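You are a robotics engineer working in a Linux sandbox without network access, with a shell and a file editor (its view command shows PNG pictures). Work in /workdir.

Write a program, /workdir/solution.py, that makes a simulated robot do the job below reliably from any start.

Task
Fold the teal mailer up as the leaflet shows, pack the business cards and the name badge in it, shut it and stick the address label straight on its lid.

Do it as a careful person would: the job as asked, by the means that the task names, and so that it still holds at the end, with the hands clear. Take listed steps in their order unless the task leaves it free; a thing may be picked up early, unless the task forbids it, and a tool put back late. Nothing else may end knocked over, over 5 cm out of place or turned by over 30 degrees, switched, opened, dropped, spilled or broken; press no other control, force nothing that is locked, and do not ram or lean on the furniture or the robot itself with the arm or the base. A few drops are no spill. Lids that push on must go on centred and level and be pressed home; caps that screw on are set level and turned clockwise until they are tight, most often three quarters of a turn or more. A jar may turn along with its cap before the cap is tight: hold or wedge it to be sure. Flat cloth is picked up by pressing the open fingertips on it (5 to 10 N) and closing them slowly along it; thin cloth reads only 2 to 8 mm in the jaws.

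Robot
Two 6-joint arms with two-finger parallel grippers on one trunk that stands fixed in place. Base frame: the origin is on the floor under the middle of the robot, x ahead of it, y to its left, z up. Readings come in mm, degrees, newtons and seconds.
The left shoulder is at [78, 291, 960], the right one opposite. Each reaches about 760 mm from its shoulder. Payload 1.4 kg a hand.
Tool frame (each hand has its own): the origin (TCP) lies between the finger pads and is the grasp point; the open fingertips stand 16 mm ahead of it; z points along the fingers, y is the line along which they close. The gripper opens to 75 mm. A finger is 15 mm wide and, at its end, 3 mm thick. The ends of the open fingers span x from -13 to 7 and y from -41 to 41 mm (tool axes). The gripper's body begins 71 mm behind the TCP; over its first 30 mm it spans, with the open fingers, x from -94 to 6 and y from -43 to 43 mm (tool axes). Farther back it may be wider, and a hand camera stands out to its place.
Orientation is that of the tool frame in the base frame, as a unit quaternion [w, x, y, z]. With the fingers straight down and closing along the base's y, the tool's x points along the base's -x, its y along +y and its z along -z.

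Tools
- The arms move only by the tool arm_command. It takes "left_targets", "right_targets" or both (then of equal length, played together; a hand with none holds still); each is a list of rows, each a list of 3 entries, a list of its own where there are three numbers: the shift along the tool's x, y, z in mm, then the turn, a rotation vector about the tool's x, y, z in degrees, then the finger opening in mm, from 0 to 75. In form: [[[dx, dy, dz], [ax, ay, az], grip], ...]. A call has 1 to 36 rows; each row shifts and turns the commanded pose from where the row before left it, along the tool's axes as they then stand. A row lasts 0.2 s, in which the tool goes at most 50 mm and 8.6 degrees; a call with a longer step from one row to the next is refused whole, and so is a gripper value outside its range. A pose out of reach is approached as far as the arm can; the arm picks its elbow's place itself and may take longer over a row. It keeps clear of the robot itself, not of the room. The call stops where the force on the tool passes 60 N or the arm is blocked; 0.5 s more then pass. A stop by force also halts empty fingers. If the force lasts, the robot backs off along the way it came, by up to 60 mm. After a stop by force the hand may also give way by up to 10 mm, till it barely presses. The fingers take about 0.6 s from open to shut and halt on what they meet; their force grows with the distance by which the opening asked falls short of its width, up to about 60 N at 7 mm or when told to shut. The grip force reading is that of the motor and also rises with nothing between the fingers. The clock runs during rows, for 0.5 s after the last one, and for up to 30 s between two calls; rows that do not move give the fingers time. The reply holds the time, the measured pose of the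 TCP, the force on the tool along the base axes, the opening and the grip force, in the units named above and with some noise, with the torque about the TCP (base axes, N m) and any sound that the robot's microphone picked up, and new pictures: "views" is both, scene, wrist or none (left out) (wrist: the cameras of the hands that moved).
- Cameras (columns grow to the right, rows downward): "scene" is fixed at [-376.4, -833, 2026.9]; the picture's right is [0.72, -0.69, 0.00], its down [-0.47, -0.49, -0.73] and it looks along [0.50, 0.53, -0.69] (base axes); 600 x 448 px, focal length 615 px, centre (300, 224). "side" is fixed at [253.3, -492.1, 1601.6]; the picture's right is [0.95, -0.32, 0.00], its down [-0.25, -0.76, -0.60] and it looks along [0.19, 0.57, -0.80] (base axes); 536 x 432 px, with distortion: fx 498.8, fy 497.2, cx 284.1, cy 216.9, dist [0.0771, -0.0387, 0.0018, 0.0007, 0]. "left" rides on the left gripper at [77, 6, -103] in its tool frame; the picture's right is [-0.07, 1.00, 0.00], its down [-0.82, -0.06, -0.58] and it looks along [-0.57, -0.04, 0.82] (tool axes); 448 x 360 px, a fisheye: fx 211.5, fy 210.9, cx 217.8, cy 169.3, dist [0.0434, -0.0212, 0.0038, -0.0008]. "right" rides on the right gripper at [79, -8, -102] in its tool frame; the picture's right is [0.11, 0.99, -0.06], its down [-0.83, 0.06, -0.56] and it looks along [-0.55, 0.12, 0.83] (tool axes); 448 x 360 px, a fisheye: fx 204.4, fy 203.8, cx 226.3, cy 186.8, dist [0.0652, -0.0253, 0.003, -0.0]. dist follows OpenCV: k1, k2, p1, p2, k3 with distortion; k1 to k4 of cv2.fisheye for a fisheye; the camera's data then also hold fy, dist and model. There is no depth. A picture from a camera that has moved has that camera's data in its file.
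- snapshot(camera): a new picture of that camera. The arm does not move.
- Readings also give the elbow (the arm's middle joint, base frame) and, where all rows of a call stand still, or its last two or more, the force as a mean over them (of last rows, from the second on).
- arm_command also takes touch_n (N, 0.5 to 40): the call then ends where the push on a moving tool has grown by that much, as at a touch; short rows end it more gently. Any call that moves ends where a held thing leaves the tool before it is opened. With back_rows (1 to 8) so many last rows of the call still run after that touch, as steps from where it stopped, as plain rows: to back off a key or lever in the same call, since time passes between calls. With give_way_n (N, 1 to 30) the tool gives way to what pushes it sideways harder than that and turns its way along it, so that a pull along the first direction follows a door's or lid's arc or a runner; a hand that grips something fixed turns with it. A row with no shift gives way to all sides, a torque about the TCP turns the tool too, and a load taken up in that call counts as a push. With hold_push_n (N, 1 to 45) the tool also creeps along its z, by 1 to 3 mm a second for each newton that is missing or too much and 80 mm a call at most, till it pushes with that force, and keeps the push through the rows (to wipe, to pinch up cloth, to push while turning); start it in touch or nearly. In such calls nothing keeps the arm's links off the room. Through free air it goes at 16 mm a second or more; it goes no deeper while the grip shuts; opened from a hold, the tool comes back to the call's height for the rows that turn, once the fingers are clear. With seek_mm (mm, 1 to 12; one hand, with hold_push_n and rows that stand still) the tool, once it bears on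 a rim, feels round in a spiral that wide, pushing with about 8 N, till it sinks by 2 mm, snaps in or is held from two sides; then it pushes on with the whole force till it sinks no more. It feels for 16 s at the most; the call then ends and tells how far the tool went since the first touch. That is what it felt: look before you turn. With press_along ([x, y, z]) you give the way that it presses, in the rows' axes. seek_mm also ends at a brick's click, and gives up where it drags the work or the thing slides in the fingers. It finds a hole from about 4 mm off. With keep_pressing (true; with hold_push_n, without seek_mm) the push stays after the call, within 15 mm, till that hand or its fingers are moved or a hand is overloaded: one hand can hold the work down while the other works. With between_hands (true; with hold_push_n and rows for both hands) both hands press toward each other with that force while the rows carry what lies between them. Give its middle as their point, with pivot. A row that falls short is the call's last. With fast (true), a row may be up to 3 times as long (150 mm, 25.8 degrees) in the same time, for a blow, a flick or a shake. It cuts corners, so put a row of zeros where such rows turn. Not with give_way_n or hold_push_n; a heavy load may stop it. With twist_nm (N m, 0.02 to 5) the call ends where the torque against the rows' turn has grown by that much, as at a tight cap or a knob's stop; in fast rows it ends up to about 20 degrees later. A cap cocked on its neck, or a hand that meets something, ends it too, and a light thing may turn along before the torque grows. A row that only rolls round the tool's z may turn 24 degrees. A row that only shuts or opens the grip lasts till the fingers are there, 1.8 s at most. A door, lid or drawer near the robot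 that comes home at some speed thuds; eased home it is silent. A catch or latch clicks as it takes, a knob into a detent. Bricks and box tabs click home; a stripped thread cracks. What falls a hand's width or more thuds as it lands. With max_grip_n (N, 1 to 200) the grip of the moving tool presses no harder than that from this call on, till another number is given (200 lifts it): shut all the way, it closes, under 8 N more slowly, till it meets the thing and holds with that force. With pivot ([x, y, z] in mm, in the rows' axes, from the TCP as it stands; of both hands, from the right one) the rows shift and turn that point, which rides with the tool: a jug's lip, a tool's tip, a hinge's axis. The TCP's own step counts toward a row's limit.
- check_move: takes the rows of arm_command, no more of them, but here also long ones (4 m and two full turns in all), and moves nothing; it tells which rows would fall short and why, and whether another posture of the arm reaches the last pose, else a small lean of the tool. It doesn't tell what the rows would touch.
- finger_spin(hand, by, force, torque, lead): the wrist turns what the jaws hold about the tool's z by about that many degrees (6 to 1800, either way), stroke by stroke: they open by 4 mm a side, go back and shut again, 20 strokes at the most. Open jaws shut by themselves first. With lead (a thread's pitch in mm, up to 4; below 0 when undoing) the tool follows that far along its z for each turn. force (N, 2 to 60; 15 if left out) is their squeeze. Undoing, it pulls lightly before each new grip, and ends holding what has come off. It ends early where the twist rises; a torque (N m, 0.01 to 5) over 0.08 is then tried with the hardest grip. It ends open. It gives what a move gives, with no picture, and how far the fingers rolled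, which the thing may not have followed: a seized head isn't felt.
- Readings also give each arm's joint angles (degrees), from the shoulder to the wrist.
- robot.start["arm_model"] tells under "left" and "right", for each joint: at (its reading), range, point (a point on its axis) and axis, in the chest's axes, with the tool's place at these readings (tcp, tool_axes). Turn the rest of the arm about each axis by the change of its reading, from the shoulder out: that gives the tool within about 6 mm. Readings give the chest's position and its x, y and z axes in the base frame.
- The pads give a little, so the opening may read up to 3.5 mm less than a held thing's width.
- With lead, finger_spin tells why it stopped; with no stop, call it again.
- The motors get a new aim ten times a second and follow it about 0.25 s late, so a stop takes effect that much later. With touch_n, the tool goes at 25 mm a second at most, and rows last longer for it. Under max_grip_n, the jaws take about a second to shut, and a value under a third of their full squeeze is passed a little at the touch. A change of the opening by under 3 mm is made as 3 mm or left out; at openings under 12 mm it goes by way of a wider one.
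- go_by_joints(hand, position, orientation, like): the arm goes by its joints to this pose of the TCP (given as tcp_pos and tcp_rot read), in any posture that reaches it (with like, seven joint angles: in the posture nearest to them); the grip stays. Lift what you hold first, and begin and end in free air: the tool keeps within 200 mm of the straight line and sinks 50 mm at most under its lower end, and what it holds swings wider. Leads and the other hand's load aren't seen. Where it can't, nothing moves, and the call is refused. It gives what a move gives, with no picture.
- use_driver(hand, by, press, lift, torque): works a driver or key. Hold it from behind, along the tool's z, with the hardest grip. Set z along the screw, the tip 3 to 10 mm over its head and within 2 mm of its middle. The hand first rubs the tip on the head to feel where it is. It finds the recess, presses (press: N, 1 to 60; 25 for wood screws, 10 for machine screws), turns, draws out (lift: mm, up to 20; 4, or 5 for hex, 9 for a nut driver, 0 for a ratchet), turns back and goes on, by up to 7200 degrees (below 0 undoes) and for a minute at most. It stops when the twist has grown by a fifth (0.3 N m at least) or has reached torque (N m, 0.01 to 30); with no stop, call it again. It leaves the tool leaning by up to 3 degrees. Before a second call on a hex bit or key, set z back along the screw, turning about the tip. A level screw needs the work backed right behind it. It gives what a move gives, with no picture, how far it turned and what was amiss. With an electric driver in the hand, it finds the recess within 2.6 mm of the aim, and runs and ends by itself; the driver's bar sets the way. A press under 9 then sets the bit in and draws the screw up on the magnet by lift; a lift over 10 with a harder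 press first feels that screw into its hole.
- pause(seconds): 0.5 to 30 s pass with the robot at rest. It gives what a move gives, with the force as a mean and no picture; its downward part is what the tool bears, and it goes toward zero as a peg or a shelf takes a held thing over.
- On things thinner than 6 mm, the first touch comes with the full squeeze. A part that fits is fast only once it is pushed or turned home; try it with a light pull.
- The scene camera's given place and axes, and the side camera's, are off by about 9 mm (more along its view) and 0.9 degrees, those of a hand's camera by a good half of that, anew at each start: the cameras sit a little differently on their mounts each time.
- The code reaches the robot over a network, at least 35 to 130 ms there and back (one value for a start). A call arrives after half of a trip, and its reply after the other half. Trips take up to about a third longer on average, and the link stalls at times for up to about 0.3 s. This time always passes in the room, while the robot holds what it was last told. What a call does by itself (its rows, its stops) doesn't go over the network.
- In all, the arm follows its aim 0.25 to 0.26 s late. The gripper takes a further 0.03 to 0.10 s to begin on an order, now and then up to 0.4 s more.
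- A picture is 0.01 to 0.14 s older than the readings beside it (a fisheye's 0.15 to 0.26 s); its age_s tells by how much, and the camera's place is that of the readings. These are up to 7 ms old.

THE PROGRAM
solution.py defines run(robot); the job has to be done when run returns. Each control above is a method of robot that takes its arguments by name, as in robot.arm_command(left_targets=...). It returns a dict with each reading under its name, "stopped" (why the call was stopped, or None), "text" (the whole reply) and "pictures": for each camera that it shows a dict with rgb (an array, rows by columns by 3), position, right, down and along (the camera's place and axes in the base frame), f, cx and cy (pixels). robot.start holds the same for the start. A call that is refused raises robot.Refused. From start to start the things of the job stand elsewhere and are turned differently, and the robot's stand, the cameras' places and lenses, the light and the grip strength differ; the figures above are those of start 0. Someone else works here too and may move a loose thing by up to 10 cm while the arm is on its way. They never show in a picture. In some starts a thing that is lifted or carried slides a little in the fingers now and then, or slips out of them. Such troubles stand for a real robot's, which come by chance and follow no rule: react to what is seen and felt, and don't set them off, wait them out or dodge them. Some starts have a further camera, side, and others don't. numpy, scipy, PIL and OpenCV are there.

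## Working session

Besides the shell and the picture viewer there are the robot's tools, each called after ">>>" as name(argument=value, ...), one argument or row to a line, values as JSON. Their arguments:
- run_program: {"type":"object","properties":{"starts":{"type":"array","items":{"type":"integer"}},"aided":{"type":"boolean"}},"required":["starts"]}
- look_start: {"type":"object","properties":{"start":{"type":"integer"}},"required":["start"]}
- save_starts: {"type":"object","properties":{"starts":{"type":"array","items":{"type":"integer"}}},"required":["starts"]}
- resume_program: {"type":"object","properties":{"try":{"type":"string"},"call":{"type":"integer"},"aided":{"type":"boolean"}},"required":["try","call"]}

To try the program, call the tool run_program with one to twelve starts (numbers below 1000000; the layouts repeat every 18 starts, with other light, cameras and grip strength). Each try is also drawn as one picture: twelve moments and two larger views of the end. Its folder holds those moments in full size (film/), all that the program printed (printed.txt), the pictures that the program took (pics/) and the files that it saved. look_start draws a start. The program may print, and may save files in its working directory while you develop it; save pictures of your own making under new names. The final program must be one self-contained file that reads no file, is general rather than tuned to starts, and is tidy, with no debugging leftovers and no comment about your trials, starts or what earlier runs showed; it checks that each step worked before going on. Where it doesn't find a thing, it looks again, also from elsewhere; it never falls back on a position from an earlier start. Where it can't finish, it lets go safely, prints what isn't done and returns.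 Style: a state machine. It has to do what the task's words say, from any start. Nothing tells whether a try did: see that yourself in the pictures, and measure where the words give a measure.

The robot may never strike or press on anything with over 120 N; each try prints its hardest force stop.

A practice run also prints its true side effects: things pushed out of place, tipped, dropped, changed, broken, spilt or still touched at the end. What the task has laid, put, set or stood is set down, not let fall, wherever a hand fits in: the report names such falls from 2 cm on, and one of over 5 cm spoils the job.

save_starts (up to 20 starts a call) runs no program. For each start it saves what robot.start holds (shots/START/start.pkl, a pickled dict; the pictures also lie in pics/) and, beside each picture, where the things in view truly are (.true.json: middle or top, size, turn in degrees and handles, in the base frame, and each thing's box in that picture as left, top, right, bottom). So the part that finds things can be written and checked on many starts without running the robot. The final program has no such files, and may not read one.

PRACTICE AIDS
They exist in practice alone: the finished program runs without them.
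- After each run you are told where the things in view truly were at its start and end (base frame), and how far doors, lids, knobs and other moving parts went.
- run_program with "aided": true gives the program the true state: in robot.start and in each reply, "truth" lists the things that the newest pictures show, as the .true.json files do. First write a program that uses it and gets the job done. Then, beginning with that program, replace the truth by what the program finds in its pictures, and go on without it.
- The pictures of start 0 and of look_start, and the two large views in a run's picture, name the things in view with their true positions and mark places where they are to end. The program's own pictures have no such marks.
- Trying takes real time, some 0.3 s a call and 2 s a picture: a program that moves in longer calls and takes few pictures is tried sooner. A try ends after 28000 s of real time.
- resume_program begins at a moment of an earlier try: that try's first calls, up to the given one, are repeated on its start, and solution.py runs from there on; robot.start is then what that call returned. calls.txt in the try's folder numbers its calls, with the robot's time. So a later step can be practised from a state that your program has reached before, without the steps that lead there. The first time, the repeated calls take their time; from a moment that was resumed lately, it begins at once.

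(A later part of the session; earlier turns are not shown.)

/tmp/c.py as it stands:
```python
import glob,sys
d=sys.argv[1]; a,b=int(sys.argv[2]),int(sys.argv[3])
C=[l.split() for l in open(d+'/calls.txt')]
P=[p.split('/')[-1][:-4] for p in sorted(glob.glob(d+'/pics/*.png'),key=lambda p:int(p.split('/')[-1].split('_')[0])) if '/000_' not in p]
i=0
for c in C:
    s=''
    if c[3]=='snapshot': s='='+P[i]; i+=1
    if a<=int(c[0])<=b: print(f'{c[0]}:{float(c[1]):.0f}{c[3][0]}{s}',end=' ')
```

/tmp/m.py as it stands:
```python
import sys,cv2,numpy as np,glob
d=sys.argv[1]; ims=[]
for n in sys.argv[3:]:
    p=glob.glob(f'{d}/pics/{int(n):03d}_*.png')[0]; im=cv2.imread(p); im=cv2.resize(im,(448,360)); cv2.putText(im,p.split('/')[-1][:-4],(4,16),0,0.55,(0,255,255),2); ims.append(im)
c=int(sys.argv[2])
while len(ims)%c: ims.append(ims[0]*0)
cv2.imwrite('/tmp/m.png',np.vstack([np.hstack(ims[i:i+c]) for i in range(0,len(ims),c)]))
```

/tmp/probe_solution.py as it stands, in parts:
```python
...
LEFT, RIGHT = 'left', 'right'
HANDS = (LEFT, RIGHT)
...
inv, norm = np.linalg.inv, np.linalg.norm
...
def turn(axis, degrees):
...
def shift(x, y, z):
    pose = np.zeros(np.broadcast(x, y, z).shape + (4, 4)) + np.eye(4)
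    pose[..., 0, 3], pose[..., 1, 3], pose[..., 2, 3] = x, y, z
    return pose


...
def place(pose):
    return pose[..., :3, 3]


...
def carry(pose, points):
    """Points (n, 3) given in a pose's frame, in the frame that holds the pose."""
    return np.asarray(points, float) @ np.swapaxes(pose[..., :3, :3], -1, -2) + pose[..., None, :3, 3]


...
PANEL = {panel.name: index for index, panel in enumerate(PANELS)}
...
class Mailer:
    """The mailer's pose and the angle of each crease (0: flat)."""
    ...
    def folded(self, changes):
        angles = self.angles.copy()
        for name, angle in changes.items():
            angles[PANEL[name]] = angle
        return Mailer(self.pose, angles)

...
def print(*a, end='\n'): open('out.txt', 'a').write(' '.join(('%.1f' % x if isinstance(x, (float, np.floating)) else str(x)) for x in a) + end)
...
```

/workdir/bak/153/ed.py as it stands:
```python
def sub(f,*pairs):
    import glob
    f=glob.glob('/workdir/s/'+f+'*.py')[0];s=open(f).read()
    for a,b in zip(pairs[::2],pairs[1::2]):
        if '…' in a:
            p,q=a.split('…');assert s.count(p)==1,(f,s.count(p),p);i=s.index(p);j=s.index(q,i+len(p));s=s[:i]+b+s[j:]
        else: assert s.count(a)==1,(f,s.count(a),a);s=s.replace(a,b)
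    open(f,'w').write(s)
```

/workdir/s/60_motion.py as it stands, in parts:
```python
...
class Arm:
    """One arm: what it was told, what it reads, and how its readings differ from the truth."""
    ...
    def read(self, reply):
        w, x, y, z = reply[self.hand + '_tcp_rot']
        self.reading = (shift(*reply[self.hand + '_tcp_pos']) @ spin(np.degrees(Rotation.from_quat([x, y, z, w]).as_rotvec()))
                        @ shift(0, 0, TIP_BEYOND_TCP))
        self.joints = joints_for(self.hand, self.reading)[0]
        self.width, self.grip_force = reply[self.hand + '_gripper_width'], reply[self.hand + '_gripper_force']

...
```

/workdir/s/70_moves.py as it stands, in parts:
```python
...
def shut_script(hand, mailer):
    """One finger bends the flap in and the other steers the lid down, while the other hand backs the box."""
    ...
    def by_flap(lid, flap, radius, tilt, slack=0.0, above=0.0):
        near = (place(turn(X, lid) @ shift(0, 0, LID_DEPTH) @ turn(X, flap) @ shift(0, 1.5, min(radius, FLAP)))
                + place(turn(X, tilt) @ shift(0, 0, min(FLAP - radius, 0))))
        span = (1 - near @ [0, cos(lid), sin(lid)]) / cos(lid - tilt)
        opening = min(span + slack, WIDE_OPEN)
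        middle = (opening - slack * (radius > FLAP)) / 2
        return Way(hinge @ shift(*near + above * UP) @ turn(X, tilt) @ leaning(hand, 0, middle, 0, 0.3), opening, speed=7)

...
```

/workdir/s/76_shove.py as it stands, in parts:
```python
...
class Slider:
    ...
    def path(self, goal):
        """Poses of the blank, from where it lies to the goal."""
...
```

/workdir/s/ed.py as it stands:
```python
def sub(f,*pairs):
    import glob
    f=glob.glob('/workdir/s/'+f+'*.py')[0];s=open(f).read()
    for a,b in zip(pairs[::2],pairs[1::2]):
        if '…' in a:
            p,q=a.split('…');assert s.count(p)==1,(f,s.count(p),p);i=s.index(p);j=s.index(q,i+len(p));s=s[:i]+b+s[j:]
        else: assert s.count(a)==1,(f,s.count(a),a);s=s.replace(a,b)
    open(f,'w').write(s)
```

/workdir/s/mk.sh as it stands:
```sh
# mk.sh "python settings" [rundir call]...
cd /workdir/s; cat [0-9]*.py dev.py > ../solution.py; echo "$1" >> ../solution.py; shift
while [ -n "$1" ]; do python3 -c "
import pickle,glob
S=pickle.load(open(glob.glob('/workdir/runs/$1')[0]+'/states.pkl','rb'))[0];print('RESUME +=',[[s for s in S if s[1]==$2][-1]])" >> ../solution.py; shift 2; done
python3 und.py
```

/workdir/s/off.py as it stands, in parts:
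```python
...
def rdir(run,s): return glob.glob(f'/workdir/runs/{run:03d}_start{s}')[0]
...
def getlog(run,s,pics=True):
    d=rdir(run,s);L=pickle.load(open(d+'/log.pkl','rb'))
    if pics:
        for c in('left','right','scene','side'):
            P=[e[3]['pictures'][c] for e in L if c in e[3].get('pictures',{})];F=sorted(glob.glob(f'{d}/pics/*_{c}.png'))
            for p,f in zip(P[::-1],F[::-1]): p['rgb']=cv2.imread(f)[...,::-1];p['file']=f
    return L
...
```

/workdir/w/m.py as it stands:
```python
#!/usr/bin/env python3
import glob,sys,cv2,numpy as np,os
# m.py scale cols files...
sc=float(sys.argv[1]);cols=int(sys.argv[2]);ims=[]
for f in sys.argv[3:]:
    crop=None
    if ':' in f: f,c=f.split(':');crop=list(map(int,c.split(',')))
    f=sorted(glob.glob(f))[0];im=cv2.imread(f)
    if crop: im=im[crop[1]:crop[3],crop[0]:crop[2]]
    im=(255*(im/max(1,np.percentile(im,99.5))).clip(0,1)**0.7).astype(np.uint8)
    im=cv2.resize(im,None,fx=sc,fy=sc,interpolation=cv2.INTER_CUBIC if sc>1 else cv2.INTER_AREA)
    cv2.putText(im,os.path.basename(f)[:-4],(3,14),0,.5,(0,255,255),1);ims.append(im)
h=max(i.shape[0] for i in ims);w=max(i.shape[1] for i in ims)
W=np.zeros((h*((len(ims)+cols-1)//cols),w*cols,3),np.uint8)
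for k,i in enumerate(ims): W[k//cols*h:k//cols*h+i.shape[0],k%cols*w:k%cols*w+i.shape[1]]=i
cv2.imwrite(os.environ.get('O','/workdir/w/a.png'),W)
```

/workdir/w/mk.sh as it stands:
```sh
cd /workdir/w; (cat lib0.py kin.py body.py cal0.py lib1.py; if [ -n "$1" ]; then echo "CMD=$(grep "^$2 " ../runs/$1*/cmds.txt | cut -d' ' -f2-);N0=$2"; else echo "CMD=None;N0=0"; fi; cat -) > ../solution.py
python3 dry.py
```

```bash
cd /workdir/runs; ls 173_start54008/pics | grep png | tail -34 | head -12| tr '\n' ' '; ls 173_start54008/film 173_start54010/film | tr '\n' ' '; python3 /tmp/c.py /workdir/runs/173_start54008 505 575 | tr ' ' '\n' | grep = | tr '\n' ' '
```

```text
515_left.png 518_right.png 534_left.png 535_right.png 547_right.png 548_left.png 566_left.png 567_right.png 597_right.png 598_left.png 628_right.png 629_left.png 173_start54008/film: 00_0s.png 01_49s.png 02_104s.png 03_171s.png 04_301s.png 05_466s.png 06_670s.png 07_885s.png 08_1103s.png 09_1359s.png 10_1672s.png 11_1984s.png  173_start54010/film: 00_0s.png 01_49s.png 02_106s.png 03_173s.png 04_292s.png 05_473s.png 06_661s.png 07_864s.png 08_1078s.png 09_1331s.png 10_1639s.png 11_1989s.png 509:1266s=566_left 510:1266s=567_right 539:1311s=597_right 540:1311s=598_left 570:1359s=628_right 571:1359s=629_left 
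```

```bash
cd /workdir/s; cat > /tmp/q5.py <<'E'
exec(open('/workdir/s/off.py').read())
import re
def show(run,s,a,b,hand,M):
    L=getlog(run,s,False);arm=Arm(hand,dict(L[0][3],pictures={h:dict(L[0][3]['pictures'][h],rgb=np.random.rand(30,30,3)) for h in HANDS}))
    fr=shift(*M[:3])@turn(Z,M[3])
    for n,name,k,r,j in L:
        if a<=n<=b and hand+'_targets' in k:
            arm.errors=j[hand][4];arm.read(r);aim=j[hand][2]
            print(n,'aim',place(inv(fr)@aim).round(),'lag',(place(aim-arm.pose)@fr[:3,:3]).round(),'F',(np.array(j[hand][3])@fr[:3,:3]).round(1),'f',(np.array(r[hand+'_force'])@fr[:3,:3]).round(),'w %.0f/%.0f'%(r[hand+'_gripper_width'],k[hand+'_targets'][-1][2]),'g%.0f'%r[hand+'_gripper_force'],arm.joints.round())
if __name__=='__main__':
    show(168,36004,624,645,LEFT,(417,62,746,-95)); print()
    show(168,36004,655,686,LEFT,(413,61,746,-97))
E
python3 /tmp/q5.py | sed 's/\. / /g; s/\.\]/]/g; s/  */ /g'; python3 /tmp/m.py /workdir/runs/173_start54008 3 566 567 597 598 941 942
```

```text
624 aim [-88 -1 210] lag [-1 0 -1] F [0 0 0] f [1 0 1] w 75/75 g0 [ 8 34 70 77 60 7]
632 aim [ 20 38 228] lag [-0 -1 -1] F [0 0 0] f [1 2 1] w 48/48 g0 [ 33 39 50 78 79 -62]
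633 aim [ 20 38 190] lag [ 1 2 -1] F [0 0 0] f [1 1 1] w 48/48 g0 [ 33 37 62 69 79 -62]
634 aim [ 20 30 182] lag [ 1 0 -3] F [0 0 0] f [-0 0 2] w 40/40 g0 [ 34 34 67 65 79 -62]
635 aim [ 20 28 177] lag [ 1 1 -2] F [ 0.1 0.1 -0.4] f [1 2 1] w 40/42 g0 [ 34 34 69 64 79 -62]
636 aim [ 20 26 171] lag [ 1 0 -3] F [ 0.1 0.2 -0.5] f [1 0 0] w 43/43 g0 [ 34 33 72 61 79 -62]
637 aim [ 20 27 165] lag [ 1 1 -5] F [ 0.2 0.3 -0.9] f [-0 -0 2] w 43/42 g0 [ 34 33 73 61 80 -62]
638 aim [ 20 27 165] lag [ 1 1 -3] F [ 0.4 0.6 -1.8] f [ 0 -1 2] w 43/42 g0 [ 34 34 73 61 79 -62]
639 aim [ 20 28 160] lag [ 1 -1 -4] F [ 0.5 0.7 -2.2] f [-1 -0 3] w 40/41 g1 [ 34 34 73 60 80 -62]
640 aim [ 20 28 160] lag [ 0 -1 -4] F [ 0.6 0.7 -2.9] f [-2 -2 4] w 40/41 g0 [ 34 34 73 59 80 -62]
641 aim [ 20 29 155] lag [ 1 -4 -9] F [ 0.7 0.8 -3.5] f [-1 0 5] w 40/39 g0 [ 34 34 73 59 80 -62]
642 aim [ 20 29 155] lag [ 0 -5 -8] F [ 1 0.8 -5.1] f [-1 -0 6] w 40/39 g0 [ 34 34 73 58 80 -62]
643 aim [ 20 29 155] lag [-0 -6 -8] F [ 1.2 0.6 -6.5] f [-1 -0 9] w 40/39 g0 [ 34 34 73 58 80 -62]
644 aim [ 20 31 151] lag [ -0 -8 -12] F [ 1.2 0.3 -6.9] f [-1 -1 10] w 36/36 g2 [ 34 34 74 57 80 -62]
645 aim [ 20 31 151] lag [ -0 -8 -12] F [ 1.2 0 -6.9] f [-2 1 11] w 36/36 g2 [ 34 34 74 56 80 -62]

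660 aim [ 20 38 229] lag [ 0 -3 -1] F [0 0 0] f [1 3 1] w 48/48 g0 [ 34 38 51 78 79 -64]
661 aim [ 20 38 229] lag [-0 -1 1] F [0 0 0] f [1 4 2] w 48/48 g0 [ 34 38 51 78 79 -64]
662 aim [ 20 38 191] lag [ 0 -0 -2] F [0 0 0] f [1 2 0] w 48/48 g0 [ 34 36 62 69 79 -64]
663 aim [ 20 30 183] lag [-0 -1 -3] F [0 0 0] f [1 3 3] w 40/40 g0 [ 34 34 68 65 79 -63]
664 aim [ 20 27 177] lag [-0 -0 -2] F [ 0 -0 -0.3] f [-0 1 1] w 40/42 g0 [ 35 33 71 63 79 -63]
665 aim [ 20 25 171] lag [-0 -1 -2] F [ 0 -0 -0.4] f [-0 0 -0] w 43/43 g0 [ 35 33 73 61 79 -63]
666 aim [ 20 26 165] lag [-0 -0 -2] F [ 0 -0 -0.5] f [1 1 2] w 43/42 g0 [ 35 33 74 60 79 -63]
667 aim [ 20 27 160] lag [ 1 1 -3] F [ 0 -0 -0.6] f [0 0 2] w 40/41 g0 [ 35 33 74 60 79 -63]
668 aim [ 20 28 155] lag [ 1 2 -1] F [ 0.1 0.2 -1.1] f [ 0 -0 3] w 40/39 g0 [ 35 34 75 59 79 -63]
669 aim [ 20 30 151] lag [ 1 1 -5] F [ 0.2 0.4 -1.4] f [-1 -0 2] w 36/36 g1 [ 34 34 75 58 79 -63]
670 aim [ 20 30 151] lag [ 2 1 -0] F [ 0.5 0.7 -2.4] f [-0 -1 4] w 36/36 g1 [ 34 34 76 58 79 -63]
671 aim [ 20 20 146] lag [-1 1 -2] F [ 0.5 0.7 -2.4] f [-2 -2 2] w 36/36 g1 [ 36 30 84 51 80 -62]
672 aim [ 20 10 140] lag [-0 -0 -3] F [ 0.5 0.8 -2.6] f [-1 -0 3] w 36/36 g0 [ 37 26 91 45 82 -61]
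673 aim [ 20 1 133] lag [-0 5 2] F [ 0.5 0.9 -3.1] f [2 3 3] w 36/37 g0 [ 38 23 99 39 84 -61]
674 aim [ 20 1 133] lag [1 4 2] F [ 0.4 1.4 -3 ] f [1 0 2] w 36/37 g0 [ 38 23 100 38 84 -61]
675 aim [ 20 1 133] lag [1 3 2] F [ 0.4 1.7 -2.9] f [-0 -0 3] w 36/37 g0 [ 38 23 99 38 84 -60]
676 aim [ 20 -6 125] lag [ 0 1 -1] F [ 0.5 1.8 -2.8] f [-1 -0 3] w 36/37 g1 [ 39 20 106 31 86 -60]
677 aim [ 20 -13 117] lag [ 0 -0 -4] F [ 0.5 1.9 -2.9] f [-1 -0 2] w 36/38 g1 [ 41 18 111 26 88 -60]
678 aim [ 20 -18 107] lag [0 3 4] F [ 0.6 2.2 -3.6] f [0 0 2] w 39/38 g1 [ 42 17 118 18 89 -59]
679 aim [ 20 -18 107] lag [0 2 4] F [ 0.5 2.1 -3 ] f [ 1 -0 1] w 39/38 g1 [ 42 17 118 18 90 -59]
680 aim [ 20 -22 98] lag [ 0 1 -0] F [ 0.4 2.1 -2.4] f [-0 0 2] w 39/39 g1 [ 43 16 122 12 92 -59]
681 aim [ 20 -25 88] lag [ 1 -1 -3] F [ 0.4 2.1 -2.4] f [-0 -2 4] w 40/41 g2 [ 45 16 126 5 94 -59]
682 aim [ 20 -26 79] lag [ 1 0 -1] F [ 0.5 2.3 -2.9] f [-1 -2 3] w 40/42 g2 [ 44 18 126 6 93 -58]
683 aim [ 20 -26 71] lag [ 1 2 -0] F [ 0.5 2.3 -2.9] f [-1 -3 3] w 44/44 g2 [ 44 19 124 7 92 -59]
684 aim [ 20 -26 69] lag [1 3 1] F [ 0.6 2.4 -3 ] f [-1 -4 1] w 44/46 g2 [ 42 22 119 15 88 -58]
685 aim [ 20 -25 66] lag [ 0 2 -0] F [ 0.6 2.6 -3 ] f [ 0 -2 2] w 49/50 g0 [ 40 25 113 22 85 -58]
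686 aim [ 20 -27 65] lag [ 0 0 -0] F [ 0.6 2.6 -3 ] f [-1 -2 1] w 49/51 g0 [ 39 27 109 28 82 -59]
```

View /tmp/m.png

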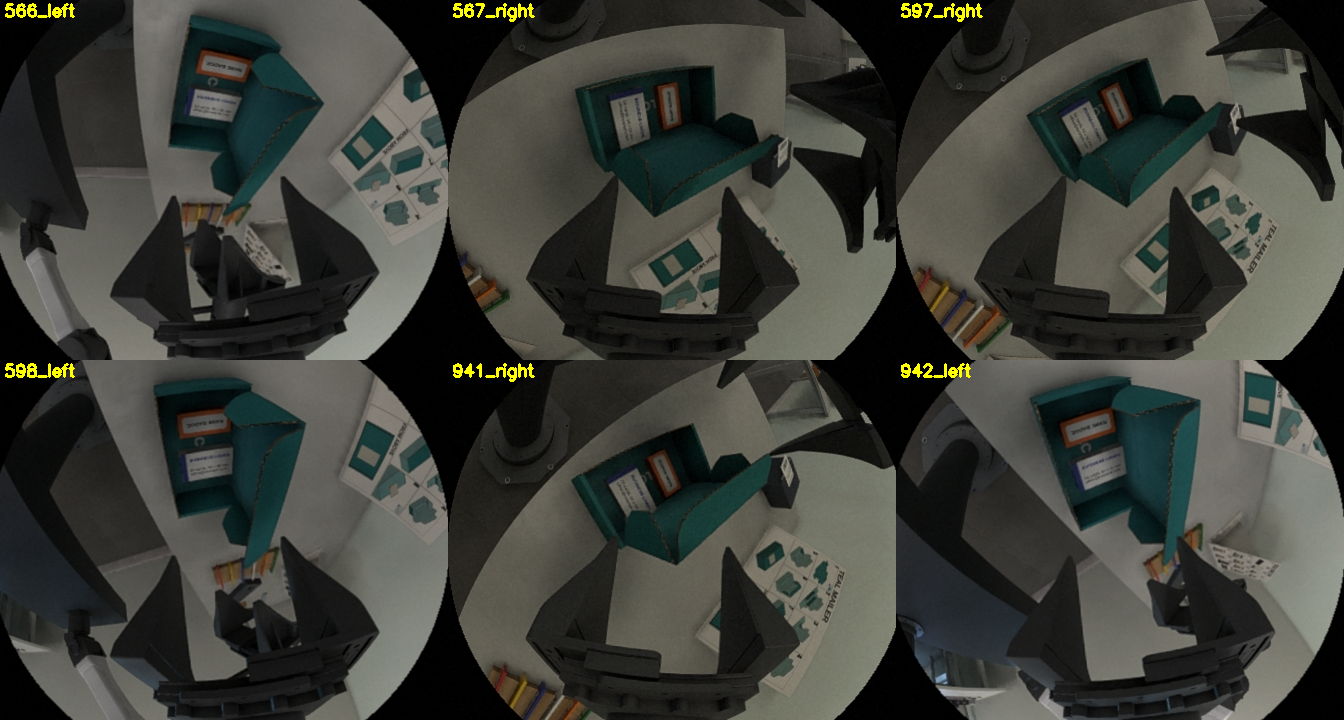

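```bash
cd /workdir/s; grep -n "LID_DEPTH.*=\|^WALL\|HALF_DEPTH.* = \|FLAP.* = " 30_mailer.py | head -5; cat > /tmp/q6.py <<'E'
exec(open('/workdir/s/off.py').read())
import re
for run,s in ((138,235),(149,258),(151,270),(151,276),(152,273),(152,275),(168,36004),(168,720015)):
    T=open(rdir(run,s)+'/out.txt').read().split('\n');L=getlog(run,s,False)
    for i,l in enumerate(T):
        if l.startswith('shut: some'):
            hand=l.split()[4];n=int([t for t in T[i:] if t.startswith('#')][0].split()[0][1:])
            Ms=[t for t in T[:i] if t.startswith('    M ') and '/' in t]
            if not Ms: continue
            M=[float(x) for x in re.split('[,/]',Ms[-1].split()[1])];fr=shift(*M[:3])@turn(Z,M[3])
            arm=Arm(hand,dict(L[0][3],pictures={h:dict(f=1,fy=1,cx=1,cy=1,dist=[0],position=[0,0,0],along=[0,0,1],right=[1,0,0],rgb=np.random.rand(30,30,3)) for h in HANDS}))
            E=[e for e in L if e[0]<=n and e[4] and hand+'_targets' in e[2]]
            for _,name,k,r,j in (E[-6],E[-1]):
                arm.errors=j[hand][4];arm.read(r);w=r[hand+'_gripper_width']
                tips=sorted(carry(inv(fr)@arm.pose,[(0,w/2,0),(0,-w/2,0)]).round().tolist(),key=lambda p:p[1])
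                print(run,s,hand,_,'front tip',tips[0][1:],'rear tip',tips[1][1:],'lag',(place(j[hand][2]-arm.pose)@fr[:3,:3]).round())
E
python3 /tmp/q6.py
```

```text
4:HALF_WIDTH, HALF_DEPTH, WALL = 100.6, 55.0, 57.8
5:LID_DEPTH, LID_HALF_WIDTH, FLAP = 107.9, 92.6, 51.8
138 235 right 519 front tip [21.0, 160.0] rear tip [57.0, 165.0] lag [  1.  -6. -11.]
138 235 right 524 front tip [13.0, 158.0] rear tip [48.0, 165.0] lag [  1.  -8. -14.]
149 258 right 581 front tip [24.0, 161.0] rear tip [60.0, 166.0] lag [  2.  -7. -11.]
149 258 right 586 front tip [14.0, 159.0] rear tip [49.0, 166.0] lag [  2.  -7. -15.]
151 270 right 746 front tip [8.0, 160.0] rear tip [44.0, 166.0] lag [  2.  -1. -14.]
151 270 right 751 front tip [7.0, 156.0] rear tip [42.0, 165.0] lag [  2.  -9. -17.]
151 276 right 493 front tip [24.0, 160.0] rear tip [60.0, 166.0] lag [  1.  -8. -11.]
151 276 right 498 front tip [12.0, 157.0] rear tip [48.0, 165.0] lag [  1.  -7. -14.]
152 273 right 648 front tip [15.0, 158.0] rear tip [52.0, 165.0] lag [  2.  -9. -14.]
152 273 right 653 front tip [2.0, 155.0] rear tip [39.0, 164.0] lag [  2.  -6. -17.]
152 275 right 531 front tip [15.0, 158.0] rear tip [51.0, 165.0] lag [  2.  -8. -14.]
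152 275 right 536 front tip [5.0, 155.0] rear tip [41.0, 165.0] lag [  1.  -8. -17.]
168 36004 left 615 front tip [25.0, 161.0] rear tip [61.0, 167.0] lag [ -1.  -9. -12.]
168 36004 left 620 front tip [14.0, 160.0] rear tip [50.0, 167.0] lag [ -1.  -8. -15.]
168 36004 left 644 front tip [21.0, 160.0] rear tip [56.0, 166.0] lag [ -0.  -8. -12.]
168 36004 left 649 front tip [10.0, 158.0] rear tip [45.0, 166.0] lag [ -0.  -7. -16.]
168 720015 right 545 front tip [16.0, 160.0] rear tip [52.0, 165.0] lag [  2.  -4. -12.]
168 720015 right 550 front tip [10.0, 157.0] rear tip [46.0, 165.0] lag [  3.  -8. -15.]
```

```bash
cd /workdir/s && cat > /tmp/e.py <<'E'
import sys; sys.path.insert(0,'/workdir/s')
from ed import sub
sub('70','''    """The way of tucking in: the lid's angle, the flap's, how far down the flap the finger is, and the hand's tilt.

    A lid that''','''    """The way of tucking in: the lid's angle, the flap's, how far down the flap the front finger is, the
    hand's tilt, and how wide of the lid the rear finger stays, so as not to come down on its top edge.

    A lid that''')
sub('70','''        corners = [(lid, flap, 42, tilt), (held, 84, 42, tilt), (held, 114, 38, tilt)]
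''','''        corners = [(lid, flap, 42, tilt, 10), (held, 84, 42, tilt, 9), (held, 105, 41, tilt, 8), (held, 114, 38, tilt, 0)]
''')
sub('70','''        corners = [(lid, flap, 62, np.clip(lid + flap - 100, 3, 20)), (50, max(flap, 72), 65, 13),
                   (49, 92, 65, 17), (47, 115, 64, 20), (49, 116, 42, 27)]
    corners = np.array(corners + [(58, 116, 38, 30), (70, 115, 33, 26), (76, 110, 24, 15), (83, 102, 11, 6)])
    return np.vstack([np.linspace(a, b, 1 + int(norm((b - a) * [1.3, 1, 1, 0]) / 9), endpoint=False)''','''        corners = [(lid, flap, 62, np.clip(lid + flap - 100, 3, 20), 0), (50, max(flap, 72), 65, 13, 0),
                   (49, 92, 65, 17, 0), (47, 115, 64, 20, 0), (49, 116, 42, 27, 0)]
    corners = np.array(corners + [(58, 116, 38, 30, 0), (70, 115, 33, 26, 0), (76, 110, 24, 15, 0), (83, 102, 11, 6, 0)])
    return np.vstack([np.linspace(a, b, 1 + int(norm((b - a)[:3] * [1.3, 1, 1]) / 9), endpoint=False)''')
sub('70','''tilt, slack=0.0, above=0.0):''','''tilt, slack, above=0.0):''')
sub('70','''by_flap(*stages[0], 10, above)''','''by_flap(*stages[0, :4], 10, above)''')
E
python3 /tmp/e.py && cat > /tmp/q7.py <<'E'
exec(open('/workdir/s/off.py').read())
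for lid in (0,3,12):
    m=Mailer(np.eye(4),np.zeros(len(PANEL))).folded({'back':90,'lid':lid,'flap':64})
    sc=shut_script(LEFT,m);print('lid',lid)
    print(*[str(sorted(carry(w.pose,[(0,w.grip/2,0),(0,-w.grip/2,0)])[:,1:].round().astype(int).tolist())) for w in sc[1].ways[1:]+sc[2].ways[:10]])
E
python3 /tmp/q7.py && sh mk.sh "VERBOSE=0"
```

```text
lid 0
[[18, 187], [66, 192]] [[14, 181], [64, 186]] [[12, 175], [62, 181]] [[9, 170], [61, 175]] [[10, 165], [61, 170]] [[10, 160], [61, 165]] [[12, 155], [60, 160]] [[14, 153], [57, 157]] [[16, 150], [53, 154]] [[7, 145], [43, 151]] [[-2, 140], [33, 147]]
lid 3
[[11, 185], [59, 192]] [[7, 178], [56, 185]] [[4, 172], [54, 179]] [[1, 166], [52, 173]] [[1, 161], [52, 168]] [[2, 156], [52, 163]] [[4, 151], [53, 158]] [[7, 149], [49, 155]] [[9, 147], [45, 152]] [[0, 141], [35, 148]] [[-9, 134], [26, 143]]
lid 12
[[-8, 177], [39, 189]] [[-14, 167], [34, 179]] [[-19, 159], [30, 171]] [[-23, 150], [27, 163]] [[-21, 146], [29, 158]] [[-19, 141], [30, 153]] [[-16, 137], [31, 149]] [[-13, 135], [28, 146]] [[-10, 134], [25, 143]] [[-18, 126], [17, 137]] [[-25, 117], [10, 130]]
```

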